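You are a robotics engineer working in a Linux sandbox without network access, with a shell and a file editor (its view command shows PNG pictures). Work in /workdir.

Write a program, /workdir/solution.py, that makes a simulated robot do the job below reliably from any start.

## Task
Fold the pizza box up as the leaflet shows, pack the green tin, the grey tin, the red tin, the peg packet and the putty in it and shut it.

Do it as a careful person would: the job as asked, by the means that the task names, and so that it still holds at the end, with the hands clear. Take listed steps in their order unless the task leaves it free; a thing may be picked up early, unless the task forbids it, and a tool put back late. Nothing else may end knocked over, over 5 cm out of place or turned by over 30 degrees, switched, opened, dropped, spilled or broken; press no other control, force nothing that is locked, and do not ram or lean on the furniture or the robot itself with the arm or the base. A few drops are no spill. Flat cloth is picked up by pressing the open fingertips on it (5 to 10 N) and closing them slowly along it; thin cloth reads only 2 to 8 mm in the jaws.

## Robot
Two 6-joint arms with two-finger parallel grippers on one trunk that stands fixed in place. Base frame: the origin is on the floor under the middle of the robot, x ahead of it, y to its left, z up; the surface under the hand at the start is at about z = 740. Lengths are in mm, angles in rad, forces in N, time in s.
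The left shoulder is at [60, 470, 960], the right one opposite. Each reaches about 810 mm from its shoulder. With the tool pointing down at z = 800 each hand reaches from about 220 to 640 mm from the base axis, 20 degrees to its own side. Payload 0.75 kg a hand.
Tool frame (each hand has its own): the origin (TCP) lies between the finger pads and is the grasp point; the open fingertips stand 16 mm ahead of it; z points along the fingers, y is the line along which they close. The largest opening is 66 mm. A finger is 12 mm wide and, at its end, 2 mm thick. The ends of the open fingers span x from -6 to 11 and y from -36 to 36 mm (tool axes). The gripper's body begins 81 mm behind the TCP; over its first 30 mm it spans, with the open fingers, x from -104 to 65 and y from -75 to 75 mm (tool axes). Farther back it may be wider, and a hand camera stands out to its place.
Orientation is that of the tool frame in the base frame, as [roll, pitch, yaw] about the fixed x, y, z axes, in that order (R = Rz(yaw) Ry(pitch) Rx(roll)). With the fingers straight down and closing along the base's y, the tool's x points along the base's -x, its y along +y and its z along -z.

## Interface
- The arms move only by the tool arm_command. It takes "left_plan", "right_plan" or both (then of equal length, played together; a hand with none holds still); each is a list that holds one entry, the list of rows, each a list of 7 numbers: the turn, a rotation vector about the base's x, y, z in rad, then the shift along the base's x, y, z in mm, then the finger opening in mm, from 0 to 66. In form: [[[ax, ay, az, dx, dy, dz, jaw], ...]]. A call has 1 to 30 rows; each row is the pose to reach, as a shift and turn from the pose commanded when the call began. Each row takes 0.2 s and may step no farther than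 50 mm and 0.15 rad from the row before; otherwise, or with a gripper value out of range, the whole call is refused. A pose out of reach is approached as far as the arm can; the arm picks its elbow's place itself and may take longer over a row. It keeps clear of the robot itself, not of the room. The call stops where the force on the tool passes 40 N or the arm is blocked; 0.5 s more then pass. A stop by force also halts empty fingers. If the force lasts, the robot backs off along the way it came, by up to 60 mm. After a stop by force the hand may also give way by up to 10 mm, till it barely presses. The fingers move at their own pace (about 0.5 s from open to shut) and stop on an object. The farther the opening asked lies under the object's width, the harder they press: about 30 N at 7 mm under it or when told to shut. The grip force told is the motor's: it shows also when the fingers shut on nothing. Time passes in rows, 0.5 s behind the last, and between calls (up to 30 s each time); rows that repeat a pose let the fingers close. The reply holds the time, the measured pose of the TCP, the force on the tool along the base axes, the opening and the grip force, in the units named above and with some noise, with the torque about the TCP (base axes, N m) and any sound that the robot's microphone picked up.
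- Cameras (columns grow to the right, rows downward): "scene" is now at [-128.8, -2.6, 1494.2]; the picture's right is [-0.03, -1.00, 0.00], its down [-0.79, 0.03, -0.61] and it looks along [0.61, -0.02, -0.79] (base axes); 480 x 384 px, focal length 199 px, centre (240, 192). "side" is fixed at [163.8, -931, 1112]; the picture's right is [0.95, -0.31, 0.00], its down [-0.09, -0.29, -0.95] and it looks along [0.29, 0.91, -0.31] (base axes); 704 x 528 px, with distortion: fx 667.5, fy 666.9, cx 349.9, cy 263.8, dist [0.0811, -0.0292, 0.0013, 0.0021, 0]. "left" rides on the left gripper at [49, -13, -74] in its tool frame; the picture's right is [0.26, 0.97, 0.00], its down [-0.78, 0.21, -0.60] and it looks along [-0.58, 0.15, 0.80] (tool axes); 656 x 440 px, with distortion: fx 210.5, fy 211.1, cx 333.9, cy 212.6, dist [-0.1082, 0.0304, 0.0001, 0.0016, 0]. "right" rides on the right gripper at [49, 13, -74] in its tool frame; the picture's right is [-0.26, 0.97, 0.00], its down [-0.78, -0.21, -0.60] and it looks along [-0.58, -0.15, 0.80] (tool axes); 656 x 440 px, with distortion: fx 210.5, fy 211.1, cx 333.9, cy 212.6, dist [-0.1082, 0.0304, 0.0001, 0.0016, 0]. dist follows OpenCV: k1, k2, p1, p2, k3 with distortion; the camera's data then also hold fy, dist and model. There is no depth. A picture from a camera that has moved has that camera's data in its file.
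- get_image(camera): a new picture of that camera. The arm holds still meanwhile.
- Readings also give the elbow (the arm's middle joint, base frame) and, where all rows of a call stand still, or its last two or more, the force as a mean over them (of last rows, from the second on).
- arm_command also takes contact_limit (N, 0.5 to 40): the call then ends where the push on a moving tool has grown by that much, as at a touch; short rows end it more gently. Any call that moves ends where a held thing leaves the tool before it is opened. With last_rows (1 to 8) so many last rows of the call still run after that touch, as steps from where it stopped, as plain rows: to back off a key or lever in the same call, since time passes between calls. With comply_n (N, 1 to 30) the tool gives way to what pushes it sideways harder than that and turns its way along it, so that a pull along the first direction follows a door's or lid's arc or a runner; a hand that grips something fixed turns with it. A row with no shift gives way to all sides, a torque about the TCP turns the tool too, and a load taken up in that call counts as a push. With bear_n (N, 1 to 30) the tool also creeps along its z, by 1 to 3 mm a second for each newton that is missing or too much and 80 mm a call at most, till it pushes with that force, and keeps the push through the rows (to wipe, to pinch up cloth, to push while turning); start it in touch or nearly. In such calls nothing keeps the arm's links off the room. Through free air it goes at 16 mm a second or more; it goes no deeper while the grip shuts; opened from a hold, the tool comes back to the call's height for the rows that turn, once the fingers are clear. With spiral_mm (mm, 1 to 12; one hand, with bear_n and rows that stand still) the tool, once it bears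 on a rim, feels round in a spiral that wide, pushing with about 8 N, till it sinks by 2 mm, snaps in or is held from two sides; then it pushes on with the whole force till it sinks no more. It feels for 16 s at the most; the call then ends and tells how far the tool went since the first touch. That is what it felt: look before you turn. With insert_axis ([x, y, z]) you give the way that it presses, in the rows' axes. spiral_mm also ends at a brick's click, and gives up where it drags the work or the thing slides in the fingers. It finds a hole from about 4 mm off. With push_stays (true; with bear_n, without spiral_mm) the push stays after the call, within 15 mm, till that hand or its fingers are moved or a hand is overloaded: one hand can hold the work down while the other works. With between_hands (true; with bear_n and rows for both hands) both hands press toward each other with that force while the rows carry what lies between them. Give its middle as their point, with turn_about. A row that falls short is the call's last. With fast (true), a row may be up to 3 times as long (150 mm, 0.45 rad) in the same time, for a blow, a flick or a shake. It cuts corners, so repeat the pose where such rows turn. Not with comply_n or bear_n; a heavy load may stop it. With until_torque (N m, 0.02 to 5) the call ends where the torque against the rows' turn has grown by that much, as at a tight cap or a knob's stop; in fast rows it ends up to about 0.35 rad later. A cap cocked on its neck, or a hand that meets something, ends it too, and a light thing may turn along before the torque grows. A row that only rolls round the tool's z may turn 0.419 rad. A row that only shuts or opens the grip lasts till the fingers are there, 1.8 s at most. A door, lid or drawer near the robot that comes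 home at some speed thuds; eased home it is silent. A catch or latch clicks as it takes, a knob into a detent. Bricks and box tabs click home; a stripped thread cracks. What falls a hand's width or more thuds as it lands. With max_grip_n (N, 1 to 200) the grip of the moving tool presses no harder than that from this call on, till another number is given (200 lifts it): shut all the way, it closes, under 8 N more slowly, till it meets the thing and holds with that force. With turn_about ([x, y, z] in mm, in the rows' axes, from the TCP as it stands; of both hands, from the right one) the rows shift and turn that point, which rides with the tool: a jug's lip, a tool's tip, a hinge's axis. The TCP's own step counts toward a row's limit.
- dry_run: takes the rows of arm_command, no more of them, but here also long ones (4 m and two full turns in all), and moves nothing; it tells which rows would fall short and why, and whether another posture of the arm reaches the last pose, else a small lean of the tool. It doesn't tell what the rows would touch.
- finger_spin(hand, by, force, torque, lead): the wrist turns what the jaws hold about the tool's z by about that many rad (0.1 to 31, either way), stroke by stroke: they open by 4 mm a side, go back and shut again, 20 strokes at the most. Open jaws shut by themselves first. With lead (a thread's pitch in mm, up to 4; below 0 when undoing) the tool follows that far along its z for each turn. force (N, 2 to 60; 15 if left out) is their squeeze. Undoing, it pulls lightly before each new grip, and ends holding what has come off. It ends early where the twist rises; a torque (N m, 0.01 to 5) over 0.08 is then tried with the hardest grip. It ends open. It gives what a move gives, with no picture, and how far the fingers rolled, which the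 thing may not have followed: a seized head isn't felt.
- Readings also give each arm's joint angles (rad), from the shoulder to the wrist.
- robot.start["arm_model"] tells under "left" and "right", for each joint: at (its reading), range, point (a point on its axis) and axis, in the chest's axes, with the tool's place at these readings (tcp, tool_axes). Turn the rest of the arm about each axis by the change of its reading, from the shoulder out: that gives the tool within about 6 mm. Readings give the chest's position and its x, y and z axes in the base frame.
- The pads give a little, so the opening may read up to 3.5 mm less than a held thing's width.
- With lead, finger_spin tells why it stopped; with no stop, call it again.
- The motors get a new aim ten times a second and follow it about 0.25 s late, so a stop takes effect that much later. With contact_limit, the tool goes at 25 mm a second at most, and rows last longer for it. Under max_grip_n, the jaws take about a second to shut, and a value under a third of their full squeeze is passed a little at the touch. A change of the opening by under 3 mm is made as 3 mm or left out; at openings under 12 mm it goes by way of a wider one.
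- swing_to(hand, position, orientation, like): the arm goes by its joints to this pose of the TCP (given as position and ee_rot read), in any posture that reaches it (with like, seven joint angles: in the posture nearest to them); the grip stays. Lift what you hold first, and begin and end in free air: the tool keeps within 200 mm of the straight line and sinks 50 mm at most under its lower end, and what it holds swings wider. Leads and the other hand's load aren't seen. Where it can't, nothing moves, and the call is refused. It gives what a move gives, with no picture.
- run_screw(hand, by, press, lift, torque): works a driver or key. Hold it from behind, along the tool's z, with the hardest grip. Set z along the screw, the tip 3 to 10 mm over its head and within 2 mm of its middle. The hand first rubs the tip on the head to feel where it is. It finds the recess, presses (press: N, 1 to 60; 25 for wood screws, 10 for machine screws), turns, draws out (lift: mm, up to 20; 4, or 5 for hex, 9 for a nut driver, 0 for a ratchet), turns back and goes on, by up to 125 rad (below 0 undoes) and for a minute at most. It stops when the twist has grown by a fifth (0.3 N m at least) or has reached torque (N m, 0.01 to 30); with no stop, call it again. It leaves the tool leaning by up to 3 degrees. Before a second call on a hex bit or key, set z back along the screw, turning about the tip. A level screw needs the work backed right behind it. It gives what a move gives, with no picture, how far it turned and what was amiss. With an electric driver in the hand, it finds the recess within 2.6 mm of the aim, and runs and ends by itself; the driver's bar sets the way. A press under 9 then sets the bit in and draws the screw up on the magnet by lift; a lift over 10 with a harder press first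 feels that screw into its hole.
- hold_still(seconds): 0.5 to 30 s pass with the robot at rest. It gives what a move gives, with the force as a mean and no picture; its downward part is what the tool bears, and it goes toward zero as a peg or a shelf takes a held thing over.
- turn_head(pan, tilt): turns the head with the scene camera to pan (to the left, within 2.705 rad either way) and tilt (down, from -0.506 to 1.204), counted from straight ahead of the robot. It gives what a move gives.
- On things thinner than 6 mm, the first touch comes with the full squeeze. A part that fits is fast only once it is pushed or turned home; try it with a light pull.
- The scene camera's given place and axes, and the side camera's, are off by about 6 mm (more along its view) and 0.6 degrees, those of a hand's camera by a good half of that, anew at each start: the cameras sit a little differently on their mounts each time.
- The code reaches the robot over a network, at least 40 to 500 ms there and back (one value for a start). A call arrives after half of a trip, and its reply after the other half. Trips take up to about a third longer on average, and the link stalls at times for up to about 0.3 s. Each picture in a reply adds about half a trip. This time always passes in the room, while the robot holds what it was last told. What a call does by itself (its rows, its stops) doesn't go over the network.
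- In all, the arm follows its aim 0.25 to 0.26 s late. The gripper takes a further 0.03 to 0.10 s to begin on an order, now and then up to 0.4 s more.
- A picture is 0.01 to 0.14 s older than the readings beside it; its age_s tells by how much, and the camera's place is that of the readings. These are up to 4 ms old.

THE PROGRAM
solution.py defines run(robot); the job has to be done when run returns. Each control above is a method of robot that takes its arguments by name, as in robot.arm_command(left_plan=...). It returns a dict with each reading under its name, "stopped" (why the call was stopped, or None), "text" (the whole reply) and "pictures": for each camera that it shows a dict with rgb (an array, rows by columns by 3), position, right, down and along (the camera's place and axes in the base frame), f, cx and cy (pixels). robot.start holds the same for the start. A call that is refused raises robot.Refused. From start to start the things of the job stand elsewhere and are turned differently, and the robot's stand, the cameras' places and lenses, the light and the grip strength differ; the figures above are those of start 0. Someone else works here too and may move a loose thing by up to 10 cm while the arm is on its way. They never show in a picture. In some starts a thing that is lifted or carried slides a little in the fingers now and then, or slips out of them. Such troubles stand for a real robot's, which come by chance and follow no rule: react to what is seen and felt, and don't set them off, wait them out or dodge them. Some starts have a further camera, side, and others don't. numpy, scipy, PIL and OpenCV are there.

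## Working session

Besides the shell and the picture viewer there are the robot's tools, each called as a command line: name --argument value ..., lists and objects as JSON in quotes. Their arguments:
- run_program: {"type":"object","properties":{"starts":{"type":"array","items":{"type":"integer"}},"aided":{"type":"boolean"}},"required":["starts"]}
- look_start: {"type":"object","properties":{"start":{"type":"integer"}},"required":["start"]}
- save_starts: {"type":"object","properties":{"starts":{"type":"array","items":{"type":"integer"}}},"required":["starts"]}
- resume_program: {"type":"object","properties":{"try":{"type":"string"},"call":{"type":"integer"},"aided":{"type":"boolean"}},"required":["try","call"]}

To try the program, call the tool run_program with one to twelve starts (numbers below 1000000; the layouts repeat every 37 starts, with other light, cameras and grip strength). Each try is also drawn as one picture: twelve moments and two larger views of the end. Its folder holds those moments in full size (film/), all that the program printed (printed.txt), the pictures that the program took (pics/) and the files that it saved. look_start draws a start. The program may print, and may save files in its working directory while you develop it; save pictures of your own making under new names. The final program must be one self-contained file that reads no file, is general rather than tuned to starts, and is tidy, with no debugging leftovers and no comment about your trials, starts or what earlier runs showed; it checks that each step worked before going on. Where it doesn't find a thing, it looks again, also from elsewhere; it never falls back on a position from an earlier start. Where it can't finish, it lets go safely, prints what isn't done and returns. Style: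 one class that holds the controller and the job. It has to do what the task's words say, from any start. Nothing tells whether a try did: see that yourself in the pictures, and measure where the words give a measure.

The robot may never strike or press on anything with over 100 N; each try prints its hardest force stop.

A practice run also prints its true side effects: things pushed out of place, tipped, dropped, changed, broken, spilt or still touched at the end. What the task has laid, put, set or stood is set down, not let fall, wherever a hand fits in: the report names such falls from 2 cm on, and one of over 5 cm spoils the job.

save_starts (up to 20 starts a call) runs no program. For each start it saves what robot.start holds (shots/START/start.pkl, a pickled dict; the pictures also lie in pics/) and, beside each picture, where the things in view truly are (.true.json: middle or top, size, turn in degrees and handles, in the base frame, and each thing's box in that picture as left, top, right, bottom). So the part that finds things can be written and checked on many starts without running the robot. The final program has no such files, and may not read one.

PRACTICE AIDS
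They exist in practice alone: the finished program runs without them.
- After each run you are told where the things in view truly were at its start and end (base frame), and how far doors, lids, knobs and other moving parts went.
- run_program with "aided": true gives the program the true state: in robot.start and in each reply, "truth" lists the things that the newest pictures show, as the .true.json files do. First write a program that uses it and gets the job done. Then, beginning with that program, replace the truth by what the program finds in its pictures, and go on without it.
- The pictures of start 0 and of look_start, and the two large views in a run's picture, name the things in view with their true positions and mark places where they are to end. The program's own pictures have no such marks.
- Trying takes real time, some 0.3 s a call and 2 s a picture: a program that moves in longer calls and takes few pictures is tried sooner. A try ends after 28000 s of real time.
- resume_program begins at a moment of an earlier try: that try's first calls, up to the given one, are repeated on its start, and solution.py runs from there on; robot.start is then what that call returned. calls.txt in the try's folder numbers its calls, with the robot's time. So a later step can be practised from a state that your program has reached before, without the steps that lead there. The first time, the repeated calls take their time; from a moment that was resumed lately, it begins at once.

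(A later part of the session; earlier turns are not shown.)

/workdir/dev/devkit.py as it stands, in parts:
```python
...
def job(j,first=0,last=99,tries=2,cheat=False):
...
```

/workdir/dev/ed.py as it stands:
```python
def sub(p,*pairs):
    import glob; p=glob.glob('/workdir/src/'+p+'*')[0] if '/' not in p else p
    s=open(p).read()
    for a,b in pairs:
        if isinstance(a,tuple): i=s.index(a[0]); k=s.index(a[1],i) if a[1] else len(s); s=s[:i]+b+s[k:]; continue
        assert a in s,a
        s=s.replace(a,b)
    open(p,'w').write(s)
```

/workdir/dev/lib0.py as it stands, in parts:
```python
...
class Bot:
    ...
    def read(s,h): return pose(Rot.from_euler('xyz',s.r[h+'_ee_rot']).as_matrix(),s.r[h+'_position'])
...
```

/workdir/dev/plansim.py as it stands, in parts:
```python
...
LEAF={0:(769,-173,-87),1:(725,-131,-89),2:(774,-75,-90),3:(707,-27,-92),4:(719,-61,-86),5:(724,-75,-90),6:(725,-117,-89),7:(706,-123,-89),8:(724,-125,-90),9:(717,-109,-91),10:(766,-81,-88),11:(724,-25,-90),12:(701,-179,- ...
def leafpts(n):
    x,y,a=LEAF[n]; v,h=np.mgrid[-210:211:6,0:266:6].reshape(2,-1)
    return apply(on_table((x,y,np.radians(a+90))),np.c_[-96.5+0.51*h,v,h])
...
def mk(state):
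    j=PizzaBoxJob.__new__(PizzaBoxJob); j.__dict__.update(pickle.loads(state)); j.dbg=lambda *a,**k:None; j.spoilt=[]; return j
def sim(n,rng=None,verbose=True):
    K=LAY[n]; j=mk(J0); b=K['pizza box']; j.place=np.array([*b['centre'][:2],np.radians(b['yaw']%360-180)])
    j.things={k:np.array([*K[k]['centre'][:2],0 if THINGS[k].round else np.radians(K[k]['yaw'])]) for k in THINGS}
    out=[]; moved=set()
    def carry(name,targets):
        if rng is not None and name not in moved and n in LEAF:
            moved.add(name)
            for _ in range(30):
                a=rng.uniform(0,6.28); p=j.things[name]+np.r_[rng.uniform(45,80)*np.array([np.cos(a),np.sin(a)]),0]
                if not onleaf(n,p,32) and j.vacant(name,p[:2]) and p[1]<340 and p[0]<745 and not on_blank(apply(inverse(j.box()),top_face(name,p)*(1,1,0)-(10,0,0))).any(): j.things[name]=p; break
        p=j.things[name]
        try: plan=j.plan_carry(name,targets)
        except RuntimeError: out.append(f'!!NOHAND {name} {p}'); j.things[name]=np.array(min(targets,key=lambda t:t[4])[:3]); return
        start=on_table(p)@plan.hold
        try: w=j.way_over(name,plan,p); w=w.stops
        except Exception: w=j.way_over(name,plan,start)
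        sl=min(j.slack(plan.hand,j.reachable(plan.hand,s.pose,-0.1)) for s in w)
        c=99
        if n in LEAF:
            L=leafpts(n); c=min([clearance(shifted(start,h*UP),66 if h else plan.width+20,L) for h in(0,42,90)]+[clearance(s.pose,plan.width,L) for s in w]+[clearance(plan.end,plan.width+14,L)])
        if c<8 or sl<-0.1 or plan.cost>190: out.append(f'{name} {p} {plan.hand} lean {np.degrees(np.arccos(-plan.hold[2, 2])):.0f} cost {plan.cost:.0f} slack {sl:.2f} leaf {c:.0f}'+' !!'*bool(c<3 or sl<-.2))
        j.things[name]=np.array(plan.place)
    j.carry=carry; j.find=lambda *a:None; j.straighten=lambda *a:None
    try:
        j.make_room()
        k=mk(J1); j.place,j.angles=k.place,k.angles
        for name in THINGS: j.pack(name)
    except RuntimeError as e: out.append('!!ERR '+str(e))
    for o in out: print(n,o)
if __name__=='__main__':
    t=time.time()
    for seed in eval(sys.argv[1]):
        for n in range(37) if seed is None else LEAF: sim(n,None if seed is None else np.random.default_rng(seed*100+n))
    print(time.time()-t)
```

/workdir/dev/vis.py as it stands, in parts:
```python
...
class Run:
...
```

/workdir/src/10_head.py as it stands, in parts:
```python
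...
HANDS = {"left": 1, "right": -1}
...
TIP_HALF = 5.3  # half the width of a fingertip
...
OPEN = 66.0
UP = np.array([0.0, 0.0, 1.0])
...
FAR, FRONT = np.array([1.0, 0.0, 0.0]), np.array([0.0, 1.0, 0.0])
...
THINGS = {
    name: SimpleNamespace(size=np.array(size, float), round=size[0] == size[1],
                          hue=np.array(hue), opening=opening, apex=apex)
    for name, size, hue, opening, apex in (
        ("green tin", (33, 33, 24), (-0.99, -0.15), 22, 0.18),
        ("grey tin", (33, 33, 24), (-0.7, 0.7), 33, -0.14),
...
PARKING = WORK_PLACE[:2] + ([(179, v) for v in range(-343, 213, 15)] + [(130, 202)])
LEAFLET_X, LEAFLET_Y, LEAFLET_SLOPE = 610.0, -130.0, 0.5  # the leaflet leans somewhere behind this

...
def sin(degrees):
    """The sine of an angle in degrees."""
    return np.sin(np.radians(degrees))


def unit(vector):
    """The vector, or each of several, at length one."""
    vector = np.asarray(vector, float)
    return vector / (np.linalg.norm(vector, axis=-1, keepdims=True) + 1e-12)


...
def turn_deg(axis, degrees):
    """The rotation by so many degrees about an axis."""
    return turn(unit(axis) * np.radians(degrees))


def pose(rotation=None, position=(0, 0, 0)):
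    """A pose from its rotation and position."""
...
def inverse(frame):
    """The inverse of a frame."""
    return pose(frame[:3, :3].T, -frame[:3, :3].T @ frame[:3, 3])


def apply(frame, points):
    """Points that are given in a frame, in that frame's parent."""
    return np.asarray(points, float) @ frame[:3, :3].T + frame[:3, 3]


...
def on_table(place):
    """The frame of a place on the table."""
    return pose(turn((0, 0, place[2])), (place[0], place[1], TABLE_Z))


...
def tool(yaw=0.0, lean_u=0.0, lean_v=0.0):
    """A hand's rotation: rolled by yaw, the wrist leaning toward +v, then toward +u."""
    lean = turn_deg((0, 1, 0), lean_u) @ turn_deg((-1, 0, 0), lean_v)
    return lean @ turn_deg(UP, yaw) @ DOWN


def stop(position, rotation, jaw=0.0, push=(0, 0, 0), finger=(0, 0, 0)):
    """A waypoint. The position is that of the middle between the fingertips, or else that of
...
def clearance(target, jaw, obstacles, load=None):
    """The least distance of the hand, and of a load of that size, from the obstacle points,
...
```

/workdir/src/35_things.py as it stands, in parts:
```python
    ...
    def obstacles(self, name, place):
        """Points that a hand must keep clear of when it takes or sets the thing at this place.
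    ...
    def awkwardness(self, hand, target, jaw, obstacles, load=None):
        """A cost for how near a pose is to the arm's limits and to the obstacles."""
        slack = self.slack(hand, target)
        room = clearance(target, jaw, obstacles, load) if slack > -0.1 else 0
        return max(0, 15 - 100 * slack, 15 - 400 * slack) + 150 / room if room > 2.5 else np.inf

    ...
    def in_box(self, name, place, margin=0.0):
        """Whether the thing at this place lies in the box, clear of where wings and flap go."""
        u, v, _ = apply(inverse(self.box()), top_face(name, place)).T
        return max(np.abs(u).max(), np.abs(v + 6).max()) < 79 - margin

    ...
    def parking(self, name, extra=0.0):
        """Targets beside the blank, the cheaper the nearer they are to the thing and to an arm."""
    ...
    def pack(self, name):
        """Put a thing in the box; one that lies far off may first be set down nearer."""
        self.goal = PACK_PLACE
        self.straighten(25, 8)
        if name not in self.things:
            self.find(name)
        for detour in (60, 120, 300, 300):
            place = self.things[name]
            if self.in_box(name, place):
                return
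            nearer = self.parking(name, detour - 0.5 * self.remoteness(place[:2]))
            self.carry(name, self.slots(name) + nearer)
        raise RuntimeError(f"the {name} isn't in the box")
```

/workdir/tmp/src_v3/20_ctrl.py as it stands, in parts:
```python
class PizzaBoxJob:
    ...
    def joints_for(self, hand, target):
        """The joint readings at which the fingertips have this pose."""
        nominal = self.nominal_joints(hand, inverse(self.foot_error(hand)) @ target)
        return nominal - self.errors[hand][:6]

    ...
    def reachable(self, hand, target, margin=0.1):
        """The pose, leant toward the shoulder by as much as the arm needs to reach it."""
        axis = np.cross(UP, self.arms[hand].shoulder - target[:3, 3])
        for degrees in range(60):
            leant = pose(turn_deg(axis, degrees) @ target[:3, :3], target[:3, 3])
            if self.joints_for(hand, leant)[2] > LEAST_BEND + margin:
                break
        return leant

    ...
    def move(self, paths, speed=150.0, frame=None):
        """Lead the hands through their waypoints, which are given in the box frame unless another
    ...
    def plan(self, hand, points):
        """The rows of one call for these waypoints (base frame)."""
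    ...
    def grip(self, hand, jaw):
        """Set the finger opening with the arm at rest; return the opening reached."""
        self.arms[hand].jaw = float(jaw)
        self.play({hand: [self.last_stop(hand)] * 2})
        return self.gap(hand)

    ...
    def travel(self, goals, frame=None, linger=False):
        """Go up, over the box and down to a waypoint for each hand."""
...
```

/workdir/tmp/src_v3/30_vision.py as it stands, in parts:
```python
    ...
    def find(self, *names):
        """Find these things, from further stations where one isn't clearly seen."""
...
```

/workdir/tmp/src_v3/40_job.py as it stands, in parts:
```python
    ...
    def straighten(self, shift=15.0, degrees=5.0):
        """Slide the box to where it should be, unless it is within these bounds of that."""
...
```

```bash
cd /workdir && ./py <<'E'
from ed import sub
sub('35',('''        beside = np.abs(y - LEAFLET_Y) < abs(place[1] - LEAFLET_Y) - 45
''','''        beside = np.maximum(np.abs(y - LEAFLET_Y), 90) < abs(place[1] - LEAFLET_Y) - 45
'''))
E
(SUB='= 610.0, -130=>= 603.0, -130;;place[0] + 35=>place[0] + 30' ./py dev/plansim.py "[None,1,2]" > tmp/old.txt 2>&1 &  ./py dev/plansim.py "[None,1,2]" > tmp/new.txt 2>&1; wait); cat tmp/old.txt; echo; cat tmp/new.txt
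```

```text
3 putty [ 527.  -203.     2.2] right lean 10 cost 54 slack 0.25 leaf 6
3 putty [ 574.  -205.     1.6] right lean 10 cost 63 slack 0.25 leaf 3
12 putty [ 499.  -227.    -1.3] right lean 10 cost 54 slack 0.31 leaf 8
12 peg packet [ 574.  -310.     4.7] right lean 10 cost 51 slack 0.44 leaf 7
12 putty [ 574.  -235.     4.7] right lean 10 cost 54 slack 0.31 leaf 5
3 putty [ 506.8 -154.2    2.2] right lean 10 cost 54 slack 0.25 leaf 6
3 putty [ 574.  -205.     1.6] right lean 10 cost 62 slack 0.25 leaf 3
12 putty [ 554.5 -177.2   -1.3] right lean 10 cost 58 slack 0.28 leaf 8
12 peg packet [ 574.  -310.     4.7] right lean 10 cost 51 slack 0.44 leaf 7
12 putty [ 574.  -235.     4.7] right lean 10 cost 54 slack 0.31 leaf 5
13 putty [ 602.4 -304.4   -1.1] right lean 10 cost 72 slack 0.31 leaf 5
14 grey tin [731.  218.4   0. ] left lean 45 cost 104 slack 0.06 leaf 0 !!
18 !!NOHAND peg packet [584.9 -85.4  -0.2]
19 putty [ 574.  -355.     2.1] right lean 10 cost 50 slack 0.43 leaf 7
29 peg packet [ 585.2 -198.8   -1.7] right lean 10 cost 52 slack 0.19 leaf 4
2 !!NOHAND peg packet [635.9 -37.4   2.9]
2 putty [ 642.7 -135.4    1.1] right lean 35 cost 94 slack 0.05 leaf 5
3 putty [ 537.9 -259.     2.2] right lean 10 cost 54 slack 0.25 leaf 6
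3 putty [ 574.  -205.     1.6] right lean 10 cost 54 slack 0.27 leaf 3
7 red tin [645.5 124.1   0. ] left lean 25 cost 92 slack 0.02 leaf 0 !!
12 putty [ 449.3 -251.3   -1.3] right lean 10 cost 54 slack 0.31 leaf 8
12 peg packet [ 574.  -310.     4.7] right lean 10 cost 51 slack 0.44 leaf 7
12 putty [ 574.  -235.     4.7] right lean 10 cost 54 slack 0.31 leaf 5
14 grey tin [623.7 222.1   0. ] left lean 15 cost 62 slack 0.19 leaf 2 !!
17 red tin [666.5 143.4   0. ] left lean 30 cost 98 slack 0.05 leaf 7
34 !!NOHAND peg packet [734.1 287.1  -1.2]
365.3173565864563

3 putty [ 527.  -203.     2.2] right lean 0 cost 32 slack 0.18 leaf 0 !!
3 putty [ 574.  -235.     1.8] right lean 10 cost 48 slack 0.32 leaf 2 !!
7 putty [ 557.  -185.     0.7] right lean 5 cost 38 slack 0.21 leaf 6
7 peg packet [549.   28.    2.9] left lean 36 cost 139 slack 0.07 leaf 4
7 peg packet [574.   35.    1.6] left lean 27 cost 89 slack 0.03 leaf 4
12 putty [ 499.  -227.    -1.3] right lean 0 cost 32 slack 0.18 leaf 0 !!
12 peg packet [ 574.  -310.     4.7] right lean 10 cost 43 slack 0.43 leaf 7
12 putty [ 574. -235.    5.] right lean 10 cost 48 slack 0.32 leaf 4
3 putty [ 506.8 -154.2    2.2] right lean 0 cost 32 slack 0.18 leaf 0 !!
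3 peg packet [556.3 -46.   -2.5] right lean 25 cost 71 slack 0.13 leaf 2 !!
3 peg packet [ 574.  -160.     4.5] right lean 10 cost 46 slack 0.15 leaf 3
3 putty [ 574.  -235.     1.8] right lean 10 cost 48 slack 0.32 leaf 2 !!
7 putty [ 563.9 -132.7    0.7] right lean 10 cost 44 slack 0.14 leaf 7
12 putty [ 554.5 -177.2   -1.3] right lean 10 cost 38 slack 0.28 leaf 8
12 peg packet [ 538.6 -155.5   -0.9] right lean 0 cost 43 slack 0.15 leaf 2 !!
12 peg packet [ 574.  -325.     4.5] right lean 10 cost 45 slack 0.40 leaf 6
12 putty [ 574.  -235.     4.7] right lean 10 cost 46 slack 0.31 leaf 5
13 putty [ 602.4 -304.4   -1.1] right lean 10 cost 47 slack 0.31 leaf 5
14 grey tin [731.  218.4   0. ] left lean 45 cost 105 slack -0.08 leaf 0 !!
16 peg packet [ 616.1 -130.1   -2.3] right lean 30 cost 65 slack 0.18 leaf 8
18 peg packet [584.9 -85.4  -0.2] right lean 22 cost 145 slack 0.14 leaf 3 !!
29 peg packet [ 585.2 -198.8   -1.7] right lean 10 cost 44 slack 0.19 leaf 4
2 !!NOHAND peg packet [635.9 -37.4   2.9]
2 putty [ 642.7 -135.4    1.1] right lean 35 cost 87 slack 0.05 leaf 5
3 putty [ 537.9 -259.     2.2] right lean 0 cost 32 slack 0.18 leaf 0 !!
3 putty [ 574.  -235.     1.8] right lean 10 cost 48 slack 0.32 leaf 2 !!
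7 putty [ 573.9 -141.5    0.7] right lean 15 cost 53 slack 0.19 leaf 7
7 red tin [645.5 124.1   0. ] left lean 25 cost 90 slack 0.02 leaf 0 !!
12 putty [ 449.3 -251.3   -1.3] right lean 0 cost 32 slack 0.18 leaf 0 !!
12 peg packet [ 574.  -310.     4.7] right lean 10 cost 43 slack 0.43 leaf 7
12 putty [ 574. -235.    5.] right lean 10 cost 48 slack 0.32 leaf 4
14 grey tin [736.6 233.    0. ] left lean 45 cost 110 slack -0.05 leaf 4
19 peg packet [ 541.9 -207.1    2.8] right lean 0 cost 34 slack 0.18 leaf 8
34 !!NOHAND peg packet [734.1 287.1  -1.2]
333.067875623703
```

```bash
cd /workdir && sed -i 's/= 610.0, -130.0/= 603.0, -130.0/' src/10_head.py && ./py <<'E'
from ed import sub
sub('35',('place[0] + 35','place[0] + 30'),
(("    def grips(self, name):","            if cost < grips.get("),
'''    def grips(self, name):
        """For each hand, width, lean and tilt the best grip on the thing: its cost, the hand's
        pose in the thing's frame, and the roll of the wrist. At need a packet is gripped askew."""
        thing, start = THINGS[name], on_table(self.things[name])
        around, grips = self.obstacles(name, self.things[name]), {}
        yaws = range(0, 360, 15 if thing.round else 90)
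        slants = [(0, 0)] if thing.round else product((-10, 0, 10), (-15, 0, 15))
        for hand, yaw, (tilt, skew), lean in product(HANDS, yaws, slants, range(-55, 56, 5)):
            height = 4.5 + TIP_HALF * abs(sin(lean)) + 0.3 * abs(tilt) + 3 * (abs(lean) > 50)
            position = (-np.clip(50 - abs(lean), 3, 10) * sin(lean), 0, height)
            hold = (pose(turn_deg(UP, yaw + skew))
                    @ pose(turn_deg(FAR, tilt) @ tool(0, lean), position))
            width = thing.size[0 if yaw % 180 else 1]
            cost = (abs(lean) + 1.5 * abs(tilt) + 5 * abs(skew) + 2.5 * (width - thing.size[1])
                    + self.awkwardness(hand, start @ hold, min(width + 20, OPEN), around))
'''),
('''        """A cost for how near a pose is to the arm's limits and to the obstacles."""
        slack = self.slack(hand, target)
        room = clearance(target, jaw, obstacles, load) if slack > -0.1 else 0
        return max(0, 15 - 100 * slack, 15 - 400 * slack) + 150 / room if room > 2.5 else np.inf
''','''        """A cost for how near a pose is to the arm's limits, to the obstacles, and to poses at
        which a hand has been blocked."""
        slack = self.slack(hand, target)
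        room = clearance(target, jaw, obstacles, load) if slack > -0.1 else 0
        if room <= 2.5:
            return np.inf
        blocks = sum(np.linalg.norm(apply(target, HEEL) - heel) < 50 for heel in self.blocked)
        return max(0, 15 - 100 * slack, 15 - 400 * slack) + 150 / room + 100 * blocks
'''),
('''        if abs(self.grip(hand, 0) + 1.5 - plan.width) > 4.5:
''','''        if np.linalg.norm(self.lag(hand)) > 10:
            self.blocked.append(apply(start, HEEL))
            raise RuntimeError(f"something keeps the hand from the {name}")
        if abs(self.grip(hand, 0) - plan.width) > 6:
'''))
sub('10',('''                       [-113, -30, 0, 25, -151, -111], [-33, 33, 0, 33, -245, -116]])
''','''                       [-113, -30, 0, 25, -151, -111], [-33, 33, 0, 33, -245, -116]])
HEEL = np.array([-113.0, 0.0, -130.0])  # the part of the hand that stands out farthest
'''))
sub('20',('''        self.sounds = []
''','''        self.sounds = []
        self.blocked = []  # where a hand's heel was bound for when the hand was blocked
'''))
E
sed -i 's/j.spoilt=\[\]/j.blocked=[]/' dev/plansim.py; sed -n 26,73p dev/devkit.py; sed -n 100,140p dev/devkit.py; cat dev/stub.py
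(./py dev/plansim.py "[None,1]" > tmp/old.txt 2>&1 &  ./py dev/plansim.py "[2,3]" > tmp/new.txt 2>&1; wait); cat tmp/old.txt; echo; cat tmp/new.txt
```

```text
            return r
        return f
class Dev(PizzaBoxJob):
    def __init__(s,robot):
        s.t0=time.time()
        if robot.start['time']>0.01:
            path=open('/workdir/dev/resume.txt').read().strip(); d=pickle.load(open(path,'rb'))
            s.robot=Spy(robot,d.pop('_n')); s.__dict__.update(d); s.reply=robot.start if 'left_position' in robot.start else d['reply']; s.resumed=True
        else: super().__init__(Spy(robot)); s.resumed=False
        s.robot.job=s
        for a in s.arms.values(): a.__dict__.setdefault('most_push',30)
        s.__dict__.setdefault('goal',WORK_PLACE)
    def state(s): return pickle.dumps(dict({k:v for k,v in s.__dict__.items() if k not in('robot','t0','reply')},_n=s.robot.n,reply={k:v for k,v in s.reply.items() if k!='pictures'}))
    def check(s,name):
        s.reply=s.robot.hold_still(seconds=.5); open(f'ck_{name}.pkl','wb').write(s.state()); print('CHECKPOINT',name,'call',s.robot.n,'t',s.reply['time'],'real',round(time.time()-s.t0))
    def err(s,h): return s.box()[:3,:3].T@(s.tip(h)[:3,3]-s.aim(h)[:3,3])
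    def say(s,tag,*hands,pics=()):
        for c in pics: s.look(c)
        print(f'[{s.robot.n}] {tag}',*[f"{h[0].upper()} {apply(inverse(s.box()),s.tip(h)[:3,3])} e{s.err(h)} g{s.reply[h+'_finger_gap']:.0f} f{np.round(s.reply[h+'_wrist_force']).astype(int)}" for h in hands],'|',*s.changed())
    dbg=say
    def changed(s):
        old=s.__dict__.setdefault('_old',{}); T=s.robot.truth; new={SH[n]:'%.*f'%(int(.5<abs(a)<5),a+.001) for n,a in tangles(T).items()}; new.update(box=tstr([t for t in T or [] if t['name']=='pizza box'])[4:-1])
        out=[f'{k}={v}' for k,v in sorted(new.items()) if v and old.get(k,'0').lstrip('-')!=v.lstrip('-')]; old.update(new); return out
    def true_place(s):
        b=[t for t in s.robot.truth or [] if t['name']=='pizza box']
        return np.array([b[0]['centre'][0]+5,b[0]['centre'][1]-.7,s.true_yaw(b[0])]) if b else s.place
    def true_yaw(s,b):
        P={t['name'][10:]:np.array(t['pivot'][:2]) for t in s.robot.truth if 'pivot' in t}
        if 'front wall' in P and 'back wall' in P: d=P['front wall']-P['back wall']; return (np.arctan2(-d[0],d[1])+np.radians(b['yaw']%360-180))/2
        return np.radians(b['yaw']%360-180)
    def locate(s):
        if hasattr(s,'dry'): return
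        s.place=s.true_place(); s.angles.update(tangles(s.robot.truth))
    def bm(s,speed=150,**paths): return s.move({h:p if isinstance(p,list) else [p] for h,p in paths.items()},speed)
def harness(robot,fn):
    j=Dev(robot); so=sys.stdout; sys.stdout=open('out.txt','w',buffering=1)
    open('built.py','w').write(SRC)
    try: fn(j)
    except Exception: traceback.print_exc(file=sys.stdout)
    finally: pickle.dump(j.robot.log,open('log.pkl','wb')); pickle.dump(j.robot.fits,open('fits.pkl','wb')); print('real',round(time.time()-j.t0)); sys.stdout=so
def loadpic(path):
    p=json.load(open(path[:-4]+'.json')); p['rgb']=cv2.imread(path)[:,:,::-1].copy(); return p


# ---- v2 harness: whole job with truth comparison
def _true_place(s):
    T=s.robot.known; b=T['pizza box']; yaw=np.radians(b['yaw']%360-180)
    return np.array([*b['centre'][:2],yaw])
def job(j,first=0,last=99,tries=2,cheat=False):
    global CHEAT; CHEAT=cheat
    for k,(title,step) in enumerate(j.steps()):
        if first<=k<=last:
            print('== STEP',k,title)
            if not j.attempt(title,step,tries):
                print('FAILED',k,title); j.say('end',pics=['scene']); return
            j.check(str(k))
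    print('FINISHED')
import sys
open('/workdir/solution.py','w').write("import sys; sys.path.insert(0,'/workdir/dev')\nfrom devkit import *\ndef exp(j):\n"+''.join('    '+l for l in sys.stdin)+"def run(robot): harness(robot,exp)\n")
3 putty [ 527.  -203.     2.2] right lean 10 cost 54 slack 0.25 leaf 6
3 putty [ 574.  -205.     1.6] right lean 10 cost 63 slack 0.25 leaf 3
12 putty [ 499.  -227.    -1.3] right lean 10 cost 54 slack 0.31 leaf 8
12 peg packet [ 574.  -310.     4.7] right lean 10 cost 51 slack 0.44 leaf 7
12 putty [ 574.  -235.     4.7] right lean 10 cost 54 slack 0.31 leaf 5
3 putty [ 506.8 -154.2    2.2] right lean 10 cost 54 slack 0.25 leaf 6
3 putty [ 574.  -205.     1.6] right lean 10 cost 62 slack 0.25 leaf 3
12 putty [ 554.5 -177.2   -1.3] right lean 10 cost 58 slack 0.28 leaf 8
12 peg packet [ 574.  -310.     4.7] right lean 10 cost 51 slack 0.44 leaf 7
12 putty [ 574.  -235.     4.7] right lean 10 cost 54 slack 0.31 leaf 5
13 putty [ 602.4 -304.4   -1.1] right lean 10 cost 72 slack 0.31 leaf 5
14 grey tin [731.  218.4   0. ] left lean 45 cost 104 slack 0.06 leaf 0 !!
18 peg packet [584.9 -85.4  -0.2] right lean 18 cost 237 slack 0.07 leaf 4
19 putty [ 574.  -355.     2.1] right lean 10 cost 50 slack 0.43 leaf 7
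29 peg packet [ 585.2 -198.8   -1.7] right lean 10 cost 52 slack 0.19 leaf 4
301.8306679725647

2 peg packet [635.9 -37.4   2.9] right lean 46 cost 235 slack -0.03 leaf 20
2 putty [ 642.7 -135.4    1.1] right lean 35 cost 94 slack 0.05 leaf 5
3 putty [ 537.9 -259.     2.2] right lean 10 cost 54 slack 0.25 leaf 6
3 putty [ 574.  -205.     1.6] right lean 10 cost 54 slack 0.27 leaf 3
7 red tin [645.5 124.1   0. ] left lean 25 cost 92 slack 0.02 leaf 0 !!
12 putty [ 449.3 -251.3   -1.3] right lean 10 cost 54 slack 0.31 leaf 8
12 peg packet [ 574.  -310.     4.7] right lean 10 cost 51 slack 0.44 leaf 7
12 putty [ 574.  -235.     4.7] right lean 10 cost 54 slack 0.31 leaf 5
14 grey tin [623.7 222.1   0. ] left lean 15 cost 62 slack 0.19 leaf 2 !!
17 red tin [666.5 143.4   0. ] left lean 30 cost 98 slack 0.05 leaf 7
34 peg packet [734.1 287.1  -1.2] left lean 46 cost 193 slack 0.05 leaf 20
1 green tin [741.9 139.4   0. ] left lean 55 cost 204 slack -0.08 leaf 7
1 putty [ 574.  -235.     4.7] right lean 10 cost 367 slack 0.30 leaf 26
1 putty [ 574.  -235.     4.7] right lean 10 cost 367 slack 0.30 leaf 26
1 !!ERR the putty isn't in the box
2 !!NOHAND green tin [626.5  14.1   0. ]
3 putty [ 540.2 -144.9    2.2] right lean 10 cost 54 slack 0.25 leaf 6
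3 putty [ 574.  -205.     1.6] right lean 10 cost 54 slack 0.27 leaf 3
11 !!NOHAND grey tin [658.  226.1   0. ]
12 putty [ 444.1 -244.5   -1.3] right lean 10 cost 54 slack 0.31 leaf 8
12 peg packet [ 574.  -310.     4.7] right lean 10 cost 51 slack 0.44 leaf 7
12 putty [ 574.  -235.     4.7] right lean 10 cost 54 slack 0.31 leaf 5
239.3227140903473
```

```bash
cd /workdir && sed -i 's/if c<8 or sl<-0.1 or plan.cost>190: out.append(f.{name} {p} /if verbose==2 or c<3 or sl<-0.1 or plan.cost>190: out.append(f'"'"'{name} {p}->{np.array(plan.place)} /' dev/plansim.py && ./py <<'E'
from plansim import *
sim(1,np.random.default_rng(301),2)
sim(2,np.random.default_rng(302),2)
sim(11,np.random.default_rng(311),2)
sim(34,None,2); sim(33,None,2)
E
```

```text
1 putty [ 489.8 -203.6   -0.2]->[ 574.  -235.     4.7] right lean 10 cost 61 slack 0.31 leaf 28
1 peg packet [505.5 -98.6   0.1]->[ 574.  -310.     4.7] right lean 10 cost 65 slack 0.22 leaf 29
1 red tin [543.3  40.9   0. ]->[525. 190.   0.] left lean 45 cost 80 slack 0.18 leaf 22
1 green tin [741.9 139.4   0. ]->[403.2 -16.5   0.5] left lean 55 cost 204 slack -0.08 leaf 7
1 grey tin [575.4  38.8   0. ]->[349.4  31.7   1.6] left lean 30 cost 73 slack 0.10 leaf 25
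1 red tin [525. 190.   0.]->[295.3   8.    5.2] left lean 5 cost 41 slack 0.29 leaf 35
1 peg packet [ 574.  -310.     4.7]->[313.1 -52.1   1.6] right lean 10 cost 56 slack 0.37 leaf 27
1 putty [ 574.  -235.     4.7]->[ 574.  -235.     4.7] right lean 10 cost 127 slack 0.30 leaf 26
1 putty [ 574.  -235.     4.7]->[ 574.  -235.     4.7] right lean 10 cost 187 slack 0.30 leaf 26
1 putty [ 574.  -235.     4.7]->[ 574.  -235.     4.7] right lean 10 cost 367 slack 0.30 leaf 26
1 putty [ 574.  -235.     4.7]->[ 574.  -235.     4.7] right lean 10 cost 367 slack 0.30 leaf 26
1 !!ERR the putty isn't in the box
2 !!NOHAND green tin [626.5  14.1   0. ]
2 green tin [525. 190.   0.]->[349.4  31.7   1. ] left lean 5 cost 21 slack 0.31 leaf 35
2 grey tin [598.3 149.    0. ]->[403.3   7.5  -0. ] left lean 15 cost 66 slack 0.10 leaf 35
2 red tin [615.6   5.    0. ]->[525.  190.    0.5] left lean 45 cost 95 slack 0.02 leaf 22
2 red tin [525.  190.    0.5]->[295.3   8.    5.8] left lean 5 cost 41 slack 0.29 leaf 35
2 peg packet [582.5 -40.9   2.9]->[385.  -52.4   2.6] right lean 36 cost 93 slack 0.03 leaf 35
2 putty [ 537.7 -169.1    1.1]->[313.1 -52.1   3.7] right lean 0 cost 43 slack 0.19 leaf 35
11 putty [510.9 -29.5   1.4]->[ 574. -205.    1.] right lean 18 cost 63 slack 0.17 leaf 27
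11 red tin [571.3 124.8   0. ]->[574. 155.   0.] left lean 10 cost 51 slack 0.10 leaf 35
11 green tin [571.5  61.    0. ]->[574.  80.   0.] left lean 30 cost 89 slack 0.17 leaf 35
11 green tin [574.  80.   0.]->[349.4  31.7   1.6] left lean 20 cost 58 slack 0.10 leaf 35
11 !!NOHAND grey tin [658.  226.1   0. ]
11 red tin [574. 155.   0.]->[403.3   7.5   0.5] left lean 10 cost 59 slack 0.18 leaf 25
11 peg packet [650.1 285.4   1.7]->[313.1 -52.1   5.8] left lean 11 cost 66 slack 0.16 leaf 23
11 putty [ 574. -205.    1.]->[385.  -52.4   2.1] right lean 10 cost 64 slack 0.20 leaf 24
34 putty [ 507. -216.   -3.]->[ 574.  -205.     4.7] right lean 10 cost 57 slack 0.25 leaf 31
34 grey tin [509.  70.   0.]->[574. 125.   0.] left lean 15 cost 59 slack 0.13 leaf 35
34 green tin [575.  19.   0.]->[403.4  19.5   1. ] left lean 35 cost 76 slack 0.11 leaf 33
34 grey tin [574. 125.   0.]->[331.4  31.8   1.6] left lean 15 cost 70 slack 0.18 leaf 35
34 red tin [541. 195.   0.]->[295.3  -4.   -0. ] left lean 0 cost 69 slack 0.25 leaf 35
34 peg packet [713.  243.   -1.2]->[385.  -52.4   5.8] left lean 36 cost 141 slack 0.00 leaf 31
34 putty [ 574.  -205.     4.7]->[313.  -64.1   3.1] right lean 11 cost 95 slack 0.22 leaf 29
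33 peg packet [587.  -34.   -0.4]->[574. 200.   1.] left lean 41 cost 151 slack -0.03 leaf 12
33 green tin [619. 254.   0.]->[349.4  31.7   2.1] left lean 15 cost 70 slack 0.26 leaf 35
33 grey tin [655. 112.   0.]->[403.4  19.5   1. ] left lean 30 cost 112 slack -0.01 leaf 26
33 red tin [572. 129.   0.]->[295.3   8.    3.7] left lean 15 cost 79 slack 0.19 leaf 35
33 peg packet [574. 200.   1.]->[385.  -52.4  -0. ] left lean 14 cost 56 slack 0.20 leaf 35
33 putty [ 594.  -262.    -1.9]->[313.1 -52.1   2.6] right lean 10 cost 65 slack 0.26 leaf 32
```

```bash
cd /workdir && ./py <<'E'
from ed import sub
sub('35',('''        for u, v in product(range(-54, 55, 18), range(-64, 45, 12)):
            spot = apply(self.box(), (u, v, 0))[:2]
            cost = 1.5 * np.linalg.norm(homes - (u, v), axis=1).min()
''','''        for u, v in product(range(-54, 55, 18), (-61, *range(-52, 45, 12))):
            spot = apply(self.box(), (u, v, 0))[:2]
            cost = 0.15 * ((homes - (u, v)) ** 2).sum(1).min()
'''),
(('''    def pack(self, name):''','''        for detour in (60'''),'''    def pack(self, name):
        """Put a thing in the box. One that lies far off may first be set down nearer;
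        where neighbours keep the hands from it, these are packed first."""
        self.goal = PACK_PLACE
        self.straighten(25, 8)
        if name not in self.things:
            self.find(name)
        for other, place in list(self.things.items()):
            near = 0 < np.hypot(*(place - self.things[name])[:2]) < 100
            if near and not self.grips(name) and self.grips(other):
                self.pack(other)
'''))
E
python3 - <<'E'
s=open('/workdir/dev/plansim.py').read()
s=s.replace("        j.things[name]=np.array(plan.place)\n","        j.things[name]=np.array(plan.place)+(NZ.normal(size=3)*(2.5,2.5,.03))\n        if j.in_box(name,plan.place): COST.append(plan.cost)\n")
s=s.replace("def sim(","NZ=np.random.default_rng(0); COST=[]\ndef sim(")
s=s.replace("if rng is not None and name not in moved and n in LEAF:","if rng is not None and name not in moved and n in LEAF and rng.random()<PM:")
s=s.replace("def leafpts","PM=float(os.environ.get('PM',1))\ndef leafpts")
s=s.replace("except RuntimeError: out.append(f'!!NOHAND {name} {p}'); j.things[name]=np.array(min(targets,key=lambda t:t[4])[:3]); return","except RuntimeError: out.append(f'nohand {name} {p}'); raise")
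s=s.replace("        for name in THINGS: j.pack(name)\n","        for name in THINGS:\n            try: j.pack(name)\n            except RuntimeError: j.pack(name)\n")
s=s.replace("    print(time.time()-t)","    print(time.time()-t,np.percentile(COST,[50,90,99]))")
open('/workdir/dev/plansim.py','w').write(s)
E
(./py dev/plansim.py "[None,None,3]" > tmp/old.txt 2>&1 &  ./py dev/plansim.py "[4,5,6,7]" > tmp/new.txt 2>&1; wait); cat tmp/old.txt; echo; cat tmp/new.txt
```

```text
12 putty [ 577.  -233.4    4.7]->[313.1 -52.1   1.6] right lean 10 cost 56 slack 0.30 leaf 2 !!
6 putty [ 574.4 -326.9    1.6]->[313.  -73.1  -0. ] right lean 41 cost 295 slack 0.02 leaf 27
1 nohand green tin [731.9 128.3   0. ]
1 nohand green tin [731.9 128.3   0. ]
1 !!ERR no hand gets at the green tin
530.5187864303589 [ 51.8  74.6 110.5]

2 peg packet [623.3 -17.8   2.9]->[313.1 -52.1   1.6] left lean 46 cost 232 slack -0.07 leaf 21
3 putty [ 576.5 -206.5    1.6]->[313.1 -52.1   4.7] right lean 10 cost 55 slack 0.26 leaf 1 !!
2 peg packet [ 635.7 -125.8    2.9]->[385.  -52.4   3.1] right lean 41 cost 213 slack 0.05 leaf 29
12 nohand green tin [726.7 117.5   0. ]
12 nohand green tin [726.7 117.5   0. ]
12 !!ERR no hand gets at the green tin
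14 grey tin [651.3 217.6   0. ]->[525. 190.   0.] left lean 25 cost 85 slack 0.11 leaf 2 !!
19 putty [ 570.5 -311.3    2.1]->[ 574.  -310.     2.1] right lean 14 cost 364 slack 0.41 leaf 12
19 putty [ 574.2 -310.9    2.1]->[ 574.  -310.     1.6] right lean 10 cost 368 slack 0.39 leaf 10
19 putty [ 568.6 -306.5    1.5]->[ 574.  -310.     1.6] right lean 10 cost 361 slack 0.39 leaf 11
19 putty [ 574.4 -311.9    1.6]->[ 574.  -310.     1.6] right lean 10 cost 367 slack 0.39 leaf 9
19 !!ERR the putty isn't in the box
17 peg packet [597.4   3.1  -1.7]->[ 574.  -235.     4.5] right lean 51 cost 204 slack 0.05 leaf 10
2 peg packet [616.  -23.9   2.9]->[313.1 -52.1   5.8] right lean 41 cost 220 slack -0.05 leaf 29
11 grey tin [740.9 220.2   0. ]->[525.  190.    5.8] left lean 45 cost 109 slack 0.02 leaf 0 !!
22 peg packet [570.4   6.2  -2.4]->[574.   65.    4.7] left lean 36 cost 185 slack 0.09 leaf 2 !!
33 nohand grey tin [726.4  96.4   0. ]
33 nohand grey tin [726.4  96.4   0. ]
33 !!ERR no hand gets at the grey tin
509.6588625907898 [ 51.5  78.1 100.1]
```

```bash
cd /workdir && python3 - <<'E'
s=open('/workdir/dev/plansim.py').read()
s=s.replace("        if verbose==2 or c<3","        full.append(f'    {name} {p}->{apply(inverse(j.box()),(*plan.place[:2],740))[:2]} {plan.hand} lean {np.degrees(np.arccos(-plan.hold[2, 2])):.0f} cost {plan.cost:.0f}')\n        if verbose==2 or c<3")
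s=s.replace("out=[]; moved","out=[]; full=[]; moved")
s=s.replace("    for o in out: print(n,o)","    for o in out: print(n,o)\n    V=[apply(inverse(j.box()),(*j.things[k][:2],740))[1] for k in THINGS if THINGS[k].round and j.in_box(k,j.things[k])]\n    if V and min(V)<12: print(n,*full,sep='\\n')")
open('/workdir/dev/plansim.py','w').write(s)
E
(./py dev/plansim.py "[None]" > tmp/old.txt 2>&1 &  ./py dev/plansim.py "[5]" > tmp/new.txt 2>&1; wait); cat tmp/old.txt; echo; cat tmp/new.txt
```

```text
12 putty [ 577.  -233.4    4.7]->[313.1 -52.1   1.6] right lean 10 cost 56 slack 0.30 leaf 2 !!
204.67945170402527 [51.6 73.4 95.3]

2 peg packet [ 635.7 -125.8    2.9]->[385.  -52.4   3.1] right lean 36 cost 215 slack 0.00 leaf 32
3 putty [ 576.5 -206.5    1.6]->[313.1 -52.1   4.7] right lean 10 cost 55 slack 0.26 leaf 1 !!
12 nohand green tin [726.7 117.5   0. ]
12 nohand green tin [726.7 117.5   0. ]
12 !!ERR no hand gets at the green tin
14 grey tin [651.3 217.6   0. ]->[525. 190.   0.] left lean 25 cost 85 slack 0.11 leaf 2 !!
126.93445801734924 [ 53.2  72.7 124.3]
```

```bash
cd /workdir && sed -i 's/if V and min(V)<12: print/if V and min(V)<12 or any("putty" in o and "cost 3" in o or "putty" in o and "cost 2" in o for o in out): print/' dev/plansim.py
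(./py dev/plansim.py "[None,None]" > tmp/old.txt 2>&1 &  ./py dev/plansim.py "[4,5]" > tmp/new.txt 2>&1; wait); cat tmp/old.txt; echo; cat tmp/new.txt
```

```text
12 putty [ 577.  -233.4    4.7]->[313.1 -52.1   1.6] right lean 10 cost 56 slack 0.30 leaf 2 !!
6 putty [ 574.4 -326.9    1.6]->[313.  -73.1  -0. ] right lean 41 cost 295 slack 0.02 leaf 27
6
    peg packet [ 482.  -193.     1.7]->[ 301.4 -138.6] right lean 10 cost 60
    red tin [474. 190.   0.]->[191.2 243.9] left lean 0 cost 14
    putty [564.  -38.    1.7]->[ 320.2 -257.1] right lean 27 cost 100
    grey tin [556.  36.   0.]->[238.  261.5] left lean 25 cost 65
    green tin [472. -10.   0.]->[249.8 187.4] left lean 20 cost 66
    green tin [572.5 120.9   0.6]->[ 0. 44.] left lean 15 cost 41
    grey tin [566.  197.3   0.5]->[54. 20.] left lean 10 cost 55
    red tin [522.6 190.6   0. ]->[-54.  20.] left lean 5 cost 45
    peg packet [ 574.5 -197.8    1.6]->[ 36. -40.] right lean 10 cost 51
    putty [ 571.1 -327.3    1.1]->[ 226.1 -311.8] right lean 10 cost 124
    putty [ 568.6 -321.5    1.5]->[ 226.1 -311.8] right lean 10 cost 181
    putty [ 574.4 -326.9    1.6]->[-36. -61.] right lean 41 cost 295
365.0247778892517 [ 51.8  74.1 143.9]

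2 peg packet [623.3 -17.8   2.9]->[313.1 -52.1   1.6] left lean 46 cost 232 slack -0.07 leaf 21
3 putty [ 576.5 -206.5    1.6]->[313.1 -52.1   4.7] right lean 10 cost 55 slack 0.26 leaf 1 !!
2 peg packet [ 635.7 -125.8    2.9]->[385.  -52.4   3.1] right lean 41 cost 213 slack 0.05 leaf 29
12 nohand green tin [726.7 117.5   0. ]
12 nohand green tin [726.7 117.5   0. ]
12 !!ERR no hand gets at the green tin
14 grey tin [651.3 217.6   0. ]->[525. 190.   0.] left lean 25 cost 85 slack 0.11 leaf 2 !!
19 putty [ 570.5 -311.3    2.1]->[ 574.  -310.     2.1] right lean 14 cost 364 slack 0.41 leaf 12
19 putty [ 574.2 -310.9    2.1]->[ 574.  -310.     1.6] right lean 10 cost 368 slack 0.39 leaf 10
19 putty [ 568.6 -306.5    1.5]->[ 574.  -310.     1.6] right lean 10 cost 361 slack 0.39 leaf 11
19 putty [ 574.4 -311.9    1.6]->[ 574.  -310.     1.6] right lean 10 cost 367 slack 0.39 leaf 9
19 !!ERR the putty isn't in the box
19
    peg packet [ 511.4 -136.5    2.8]->[ 238. -273.] right lean 14 cost 59
    green tin [541.3 133.9   0. ]->[189. 152.] left lean 5 cost 19
    putty [ 544.9 -116.7    3. ]->[ 238. -348.] right lean 14 cost 68
    red tin [576.9 -34.1   0. ]->[ 238. -183.] right lean 35 cost 86
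    green tin [522.9 188.5   0. ]->[ 0. 44.] left lean 5 cost 22
    grey tin [669.5 227.7   0. ]->[54. 20.] left lean 30 cost 102
    red tin [ 574.  -140.2    5.8]->[-54.  20.] right lean 15 cost 64
    peg packet [ 570.9 -231.1    2.1]->[ 36. -40.] right lean 10 cost 50
    putty [ 572.8 -314.6    2.1]->[ 226.1 -296.8] right lean 14 cost 125
    putty [ 572.5 -314.1    2.2]->[ 226.1 -296.8] right lean 14 cost 186
    putty [ 570.5 -311.3    2.1]->[ 226.1 -296.8] right lean 14 cost 364
    putty [ 574.2 -310.9    2.1]->[ 226.1 -296.8] right lean 10 cost 368
    putty [ 574.1 -310.2    1.6]->[ 226.1 -296.8] right lean 10 cost 127
    putty [ 568.1 -308.9    1.5]->[ 226.1 -296.8] right lean 10 cost 181
    putty [ 568.6 -306.5    1.5]->[ 226.1 -296.8] right lean 10 cost 361
    putty [ 574.4 -311.9    1.6]->[ 226.1 -296.8] right lean 10 cost 367
244.57639908790588 [ 51.1  77.1 100.6]
```

```bash
cd /workdir && ./py <<'E'
from ed import sub
sub('35',(('''        for u, v in product(range(-54, 55, 18)''','''                            for heading in self.place[2]'''),
'''        for home, u, v in product(homes, (-18, -6, 0, 6, 18), (-36, -21, -12, 0, 12, 24)):
            spot = apply(self.box(), (*(home + (u, v)), 0))[:2]
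            if self.vacant(name, spot, 2):
                targets += [(*spot, heading, CARD, 0.15 * (u * u + v * v))
'''),
('def vacant(self, name, spot):','def vacant(self, name, spot, margin=12.0):'),
('THINGS[other].size[0]) / 2 + 12','THINGS[other].size[0]) / 2 + margin'))
E
sed -i 's/(2.5,2.5,.03)/(4,4,.08)/' dev/plansim.py
(./py dev/plansim.py "[None,None]" > tmp/old.txt 2>&1 &  ./py dev/plansim.py "[4,5,8]" > tmp/new.txt 2>&1; wait); cat tmp/old.txt; echo; cat tmp/new.txt
```

```text
12 putty [ 578.8 -232.5    4.8]->[313.1 -52.1   1.6] right lean 10 cost 57 slack 0.30 leaf 1 !!
24
    grey tin [564.  63.   0.]->[-49.4 418.8] left lean 25 cost 55
    red tin [594. -35.   0.]->[172.3 106.3] right lean 35 cost 82
    green tin [ 615. -152.    0.]->[ 0. 44.] right lean 25 cost 48
    grey tin [534.1 191.1   0.1]->[54. 20.] left lean 10 cost 49
    red tin [ 574.9 -186.9    5.7]->[-48.  20.] right lean 0 cost 58
    peg packet [589.  143.    1.5]->[ 36. -40.] left lean 11 cost 66
    putty [ 602.  -327.    -2.7]->[-30. -40.] right lean 20 cost 64
28
    putty [ 520. -237.    1.]->[ 242.1 -263.7] right lean 10 cost 54
    peg packet [ 567.  -105.    -3.1]->[ 248.4 -383.5] right lean 18 cost 92
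    red tin [552. -46.   0.]->[ 237.4 -173.8] right lean 30 cost 73
    green tin [547.  24.   0.]->[171.  158.2] left lean 25 cost 49
    green tin [526.9 190.6   0.5]->[ 0. 44.] left lean 0 cost 18
    grey tin [591. 222.   0.]->[54. 20.] left lean 5 cost 50
    red tin [ 563.9 -146.3    5.2]->[-54.  20.] right lean 10 cost 61
    peg packet [ 568.8 -349.9    2.1]->[ 36. -40.] right lean 10 cost 48
    putty [ 572.8 -230.9    1.6]->[-36. -40.] right lean 10 cost 61
3 putty [ 574.3 -209.6    1.6]->[313.1 -52.1   4.2] right lean 10 cost 59 slack 0.27 leaf 2 !!
359.29629039764404 [ 52.4  75.1 110.4]

2 peg packet [623.3 -17.8   2.9]->[313.1 -52.1   1.6] left lean 46 cost 232 slack -0.07 leaf 21
3 putty [ 578.  -207.5    1.7]->[313.1 -52.1   4.7] right lean 10 cost 60 slack 0.26 leaf 1 !!
2 peg packet [ 635.7 -125.8    2.9]->[385.  -52.4   3.1] right lean 41 cost 215 slack 0.05 leaf 29
12 nohand green tin [726.7 117.5   0. ]
12 nohand green tin [726.7 117.5   0. ]
12 !!ERR no hand gets at the green tin
14 grey tin [651.3 217.6   0. ]->[525. 190.   0.] left lean 25 cost 85 slack 0.11 leaf 2 !!
3 putty [ 578.5 -204.1    1.7]->[313.1 -52.1   5.8] right lean 10 cost 55 slack 0.25 leaf 1 !!
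16 putty [606.5  30.3  -2.4]->[574.   65.    4.5] left lean 41 cost 214 slack 0.12 leaf 28
16
    peg packet [ 622.3 -115.8   -2.3]->[223.5 -83.8] right lean 27 cost 87
    red tin [428.9 174.1   0. ]->[216.  314.1] left lean 0 cost 17
    grey tin [621.7 -69.1   0. ]->[ 212.5 -188.2] right lean 45 cost 88
    putty [606.5  30.3  -2.4]->[251.7 184.7] left lean 41 cost 214
    green tin [640.5 173.2   0. ]->[ 0. 44.] left lean 20 cost 66
    grey tin [ 569.8 -310.9    5.7]->[-48.  20.] right lean 0 cost 47
    red tin [520.1 185.4   0.1]->[54. 20.] left lean 5 cost 44
    peg packet [ 576.7 -201.2    4.1]->[ 36. -40.] right lean 10 cost 48
    putty [578.1  58.    4.4]->[174.9 203. ] left lean 30 cost 139
    putty [520.4 185.    4.7]->[-30. -40.] left lean 0 cost 32
33
    peg packet [570.1 -93.9  -0.4]->[218.7 -79.1] right lean 14 cost 77
    green tin [640.4 314.8   0. ]->[ 0. 44.] left lean 15 cost 53
    grey tin [635.  153.4   0. ]->[174.9 203. ] left lean 30 cost 78
    grey tin [523.3 190.7   0.6]->[54. 20.] left lean 20 cost 62
    red tin [524.2  74.8   0. ]->[-54.  20.] left lean 10 cost 58
    peg packet [ 566.6 -190.9    5.2]->[ 36. -40.] right lean 10 cost 43
    putty [ 541.  -289.    -1.9]->[-30. -40.] right lean 5 cost 61
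337.3000123500824 [ 51.6  76.2 115.7]
```

```bash
cd /workdir && ls -d runs/*_start75; for d in runs/*_start75; do grep -n "CHECKPOINT 1[23]\|plan green\|Trouble\|spot green\|glance" $d/out.txt | tail -12; done; grep -n "CHECKPOINT 16" runs/082_start34/out.txt
```

```text
runs/072_start75
runs/073_start75
36:[83] spot green tin [676.5 150.    0. ] 1.37 err [ 1.3 -0.9  0. ] z 752 tilt 0 |
120:CHECKPOINT 12 call 270 t 665.7 real 893
125:CHECKPOINT 13 call 284 t 705.1 real 941
130:[292] plan green tin [676.5 150.    0. ] left lean 40 w 33.0 to [401.3  19.7   0.5] cost 87 |
131:[294] glance [661.5 155.    0. ] 0.00 err [-58.7  29.    0. ] z 752 tilt 0 |
132:[297] spot green tin [736.5 120.    0. ] 1.30 err [ 1.3 -1.   0. ] z 752 tilt 0 | FBE=88
133:Trouble with packing the green tin: no hand gets at the green tin
135:Trouble with packing the green tin: no hand gets at the green tin
137:Trouble with packing the green tin: no hand gets at the green tin
139:Trouble with packing the green tin: no hand gets at the green tin
141:Trouble with packing the green tin: no hand gets at the green tin
143:Trouble with packing the green tin: no hand gets at the green tin
147:CHECKPOINT 16 call 317 t 762.6 real 925
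```

```bash
cd /workdir && ls runs/072_start75 runs/073_start75 | head -50 | tr '\n' ' '; ./py <<'E'
from ed import sub
sub('35',('''    def vacant(self, name, spot''','''    def draw_near(self, name):
        """Slide a thing that can't be gripped toward the nearer arm, under the fingertips."""
        def at(way, lift=0.0, force=0.0):
            return stop(top + way * back + lift * UP, rotation, 0, -force * UP, UP)

        top = apply(on_table(self.things.pop(name)), THINGS[name].size * UP)
        hand = min(HANDS, key=lambda hand: np.linalg.norm(self.arms[hand].shoulder - top))
        back = unit((self.arms[hand].shoulder - top) * (1, 1, 0))
        upright = pose(np.c_[back, np.cross(back, UP), -UP], top)
        rotation = self.reachable(hand, upright, -0.05)[:3, :3]
        self.travel({hand: at(10, 15)}, BASE)
        self.move({hand: [at(2), at(2, 0, 4), at(50, 0, 4), at(50), at(55, 25)]}, 25, BASE)
        self.dbg("drawn", hand)
        self.find(name)

    def vacant(self, name, spot'''),
(('''    def pack(self, name):''','''            nearer = self.parking('''),'''    def pack(self, name):
        """Put a thing in the box. One that lies far off may first be brought nearer;
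        where neighbours keep the hands from it, these are packed first."""
        self.goal = PACK_PLACE
        self.straighten(25, 8)
        if name not in self.things:
            self.find(name)
        for detour in (60, 120, 300, 300):
            if self.in_box(name, self.things[name]):
                return
            for other, place in list(self.things.items()):
                near = 0 < np.hypot(*(place - self.things[name])[:2]) < 150
                if near and not self.grips(name) and self.grips(other):
                    self.pack(other)
            if not self.grips(name):
                self.draw_near(name)
            place = self.things[name]
'''))
sub('20',("for degrees in range(60):","for degrees in range(65):"))
E
sed -i "s/s.__dict__.setdefault('goal',WORK_PLACE)/s.__dict__.setdefault('goal',WORK_PLACE); s.__dict__.setdefault('blocked',[])/" dev/devkit.py
./py <<'E'
from vis import *
R=Run('072_start75'); j=R.job(297); j.blocked=[]
j.things['green tin']=np.array([736.5,120,0])
print(j.arms['left'].shoulder,j.arms['left'].kink)
def mv(p,*a):
    for h,w in p.items():
        for s in (w if isinstance(w,list) else [w]): print(h,s.pose[:3,3],np.degrees(np.arccos(-s.pose[2,2])),j.joints_for(h,s.pose)*100,j.slack(h,s.pose),clearance(s.pose,0,j.obstacles('green tin',(736,120))),np.linalg.det(s.pose))
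j.move=j.travel=mv; j.find=lambda *a:None
j.draw_near('green tin')
E
```

```text
runs/072_start75: built.py calls.txt ck_0.pkl ck_1.pkl ck_10.pkl ck_11.pkl ck_12.pkl ck_13.pkl ck_2.pkl ck_3.pkl ck_4.pkl ck_5.pkl ck_6.pkl ck_7.pkl ck_8.pkl ck_9.pkl film film.png fits.pkl log.pkl out.txt pics printed.txt solution.py  runs/073_start75: built.py calls.txt film film.png fits.pkl log.pkl out.txt pics printed.txt solution.py [ 60. 470. 960.] 0.1959660095351512
left [730.4 123.2 783.3] 53.999999999999936 [ 48.3 120.3  70.5  -0.6  30.4  -0.1] -0.06147022904087729 27.924279154079244 0.9999999999999974
left [737.5 119.5 768.3] 53.999999999999936 [ 48.3 129.7  56.4  -0.5  35.1  -0.3] -0.15509464386635674 19.56180597630888 0.9999999999999974
left [737.5 119.5 768.3] 53.999999999999936 [ 48.3 129.7  56.4  -0.5  35.1  -0.3] -0.15509464386635674 19.56180597630888 0.9999999999999974
left [694.9 141.5 768.3] 53.999999999999936 [ 48.3 105.3 107.5  -3.7   8.4   3. ] -0.1663269596770947 25.61719437755562 0.9999999999999974
left [694.9 141.5 768.3] 53.999999999999936 [ 48.3 105.3 107.5  -3.7   8.4   3. ] -0.1663269596770947 25.61719437755562 0.9999999999999974
left [690.4 143.8 793.3] 53.999999999999936 [ 48.3  98.1 113.   -2.9  10.1   2.2] -0.14893150012321482 35.0 0.9999999999999974
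```

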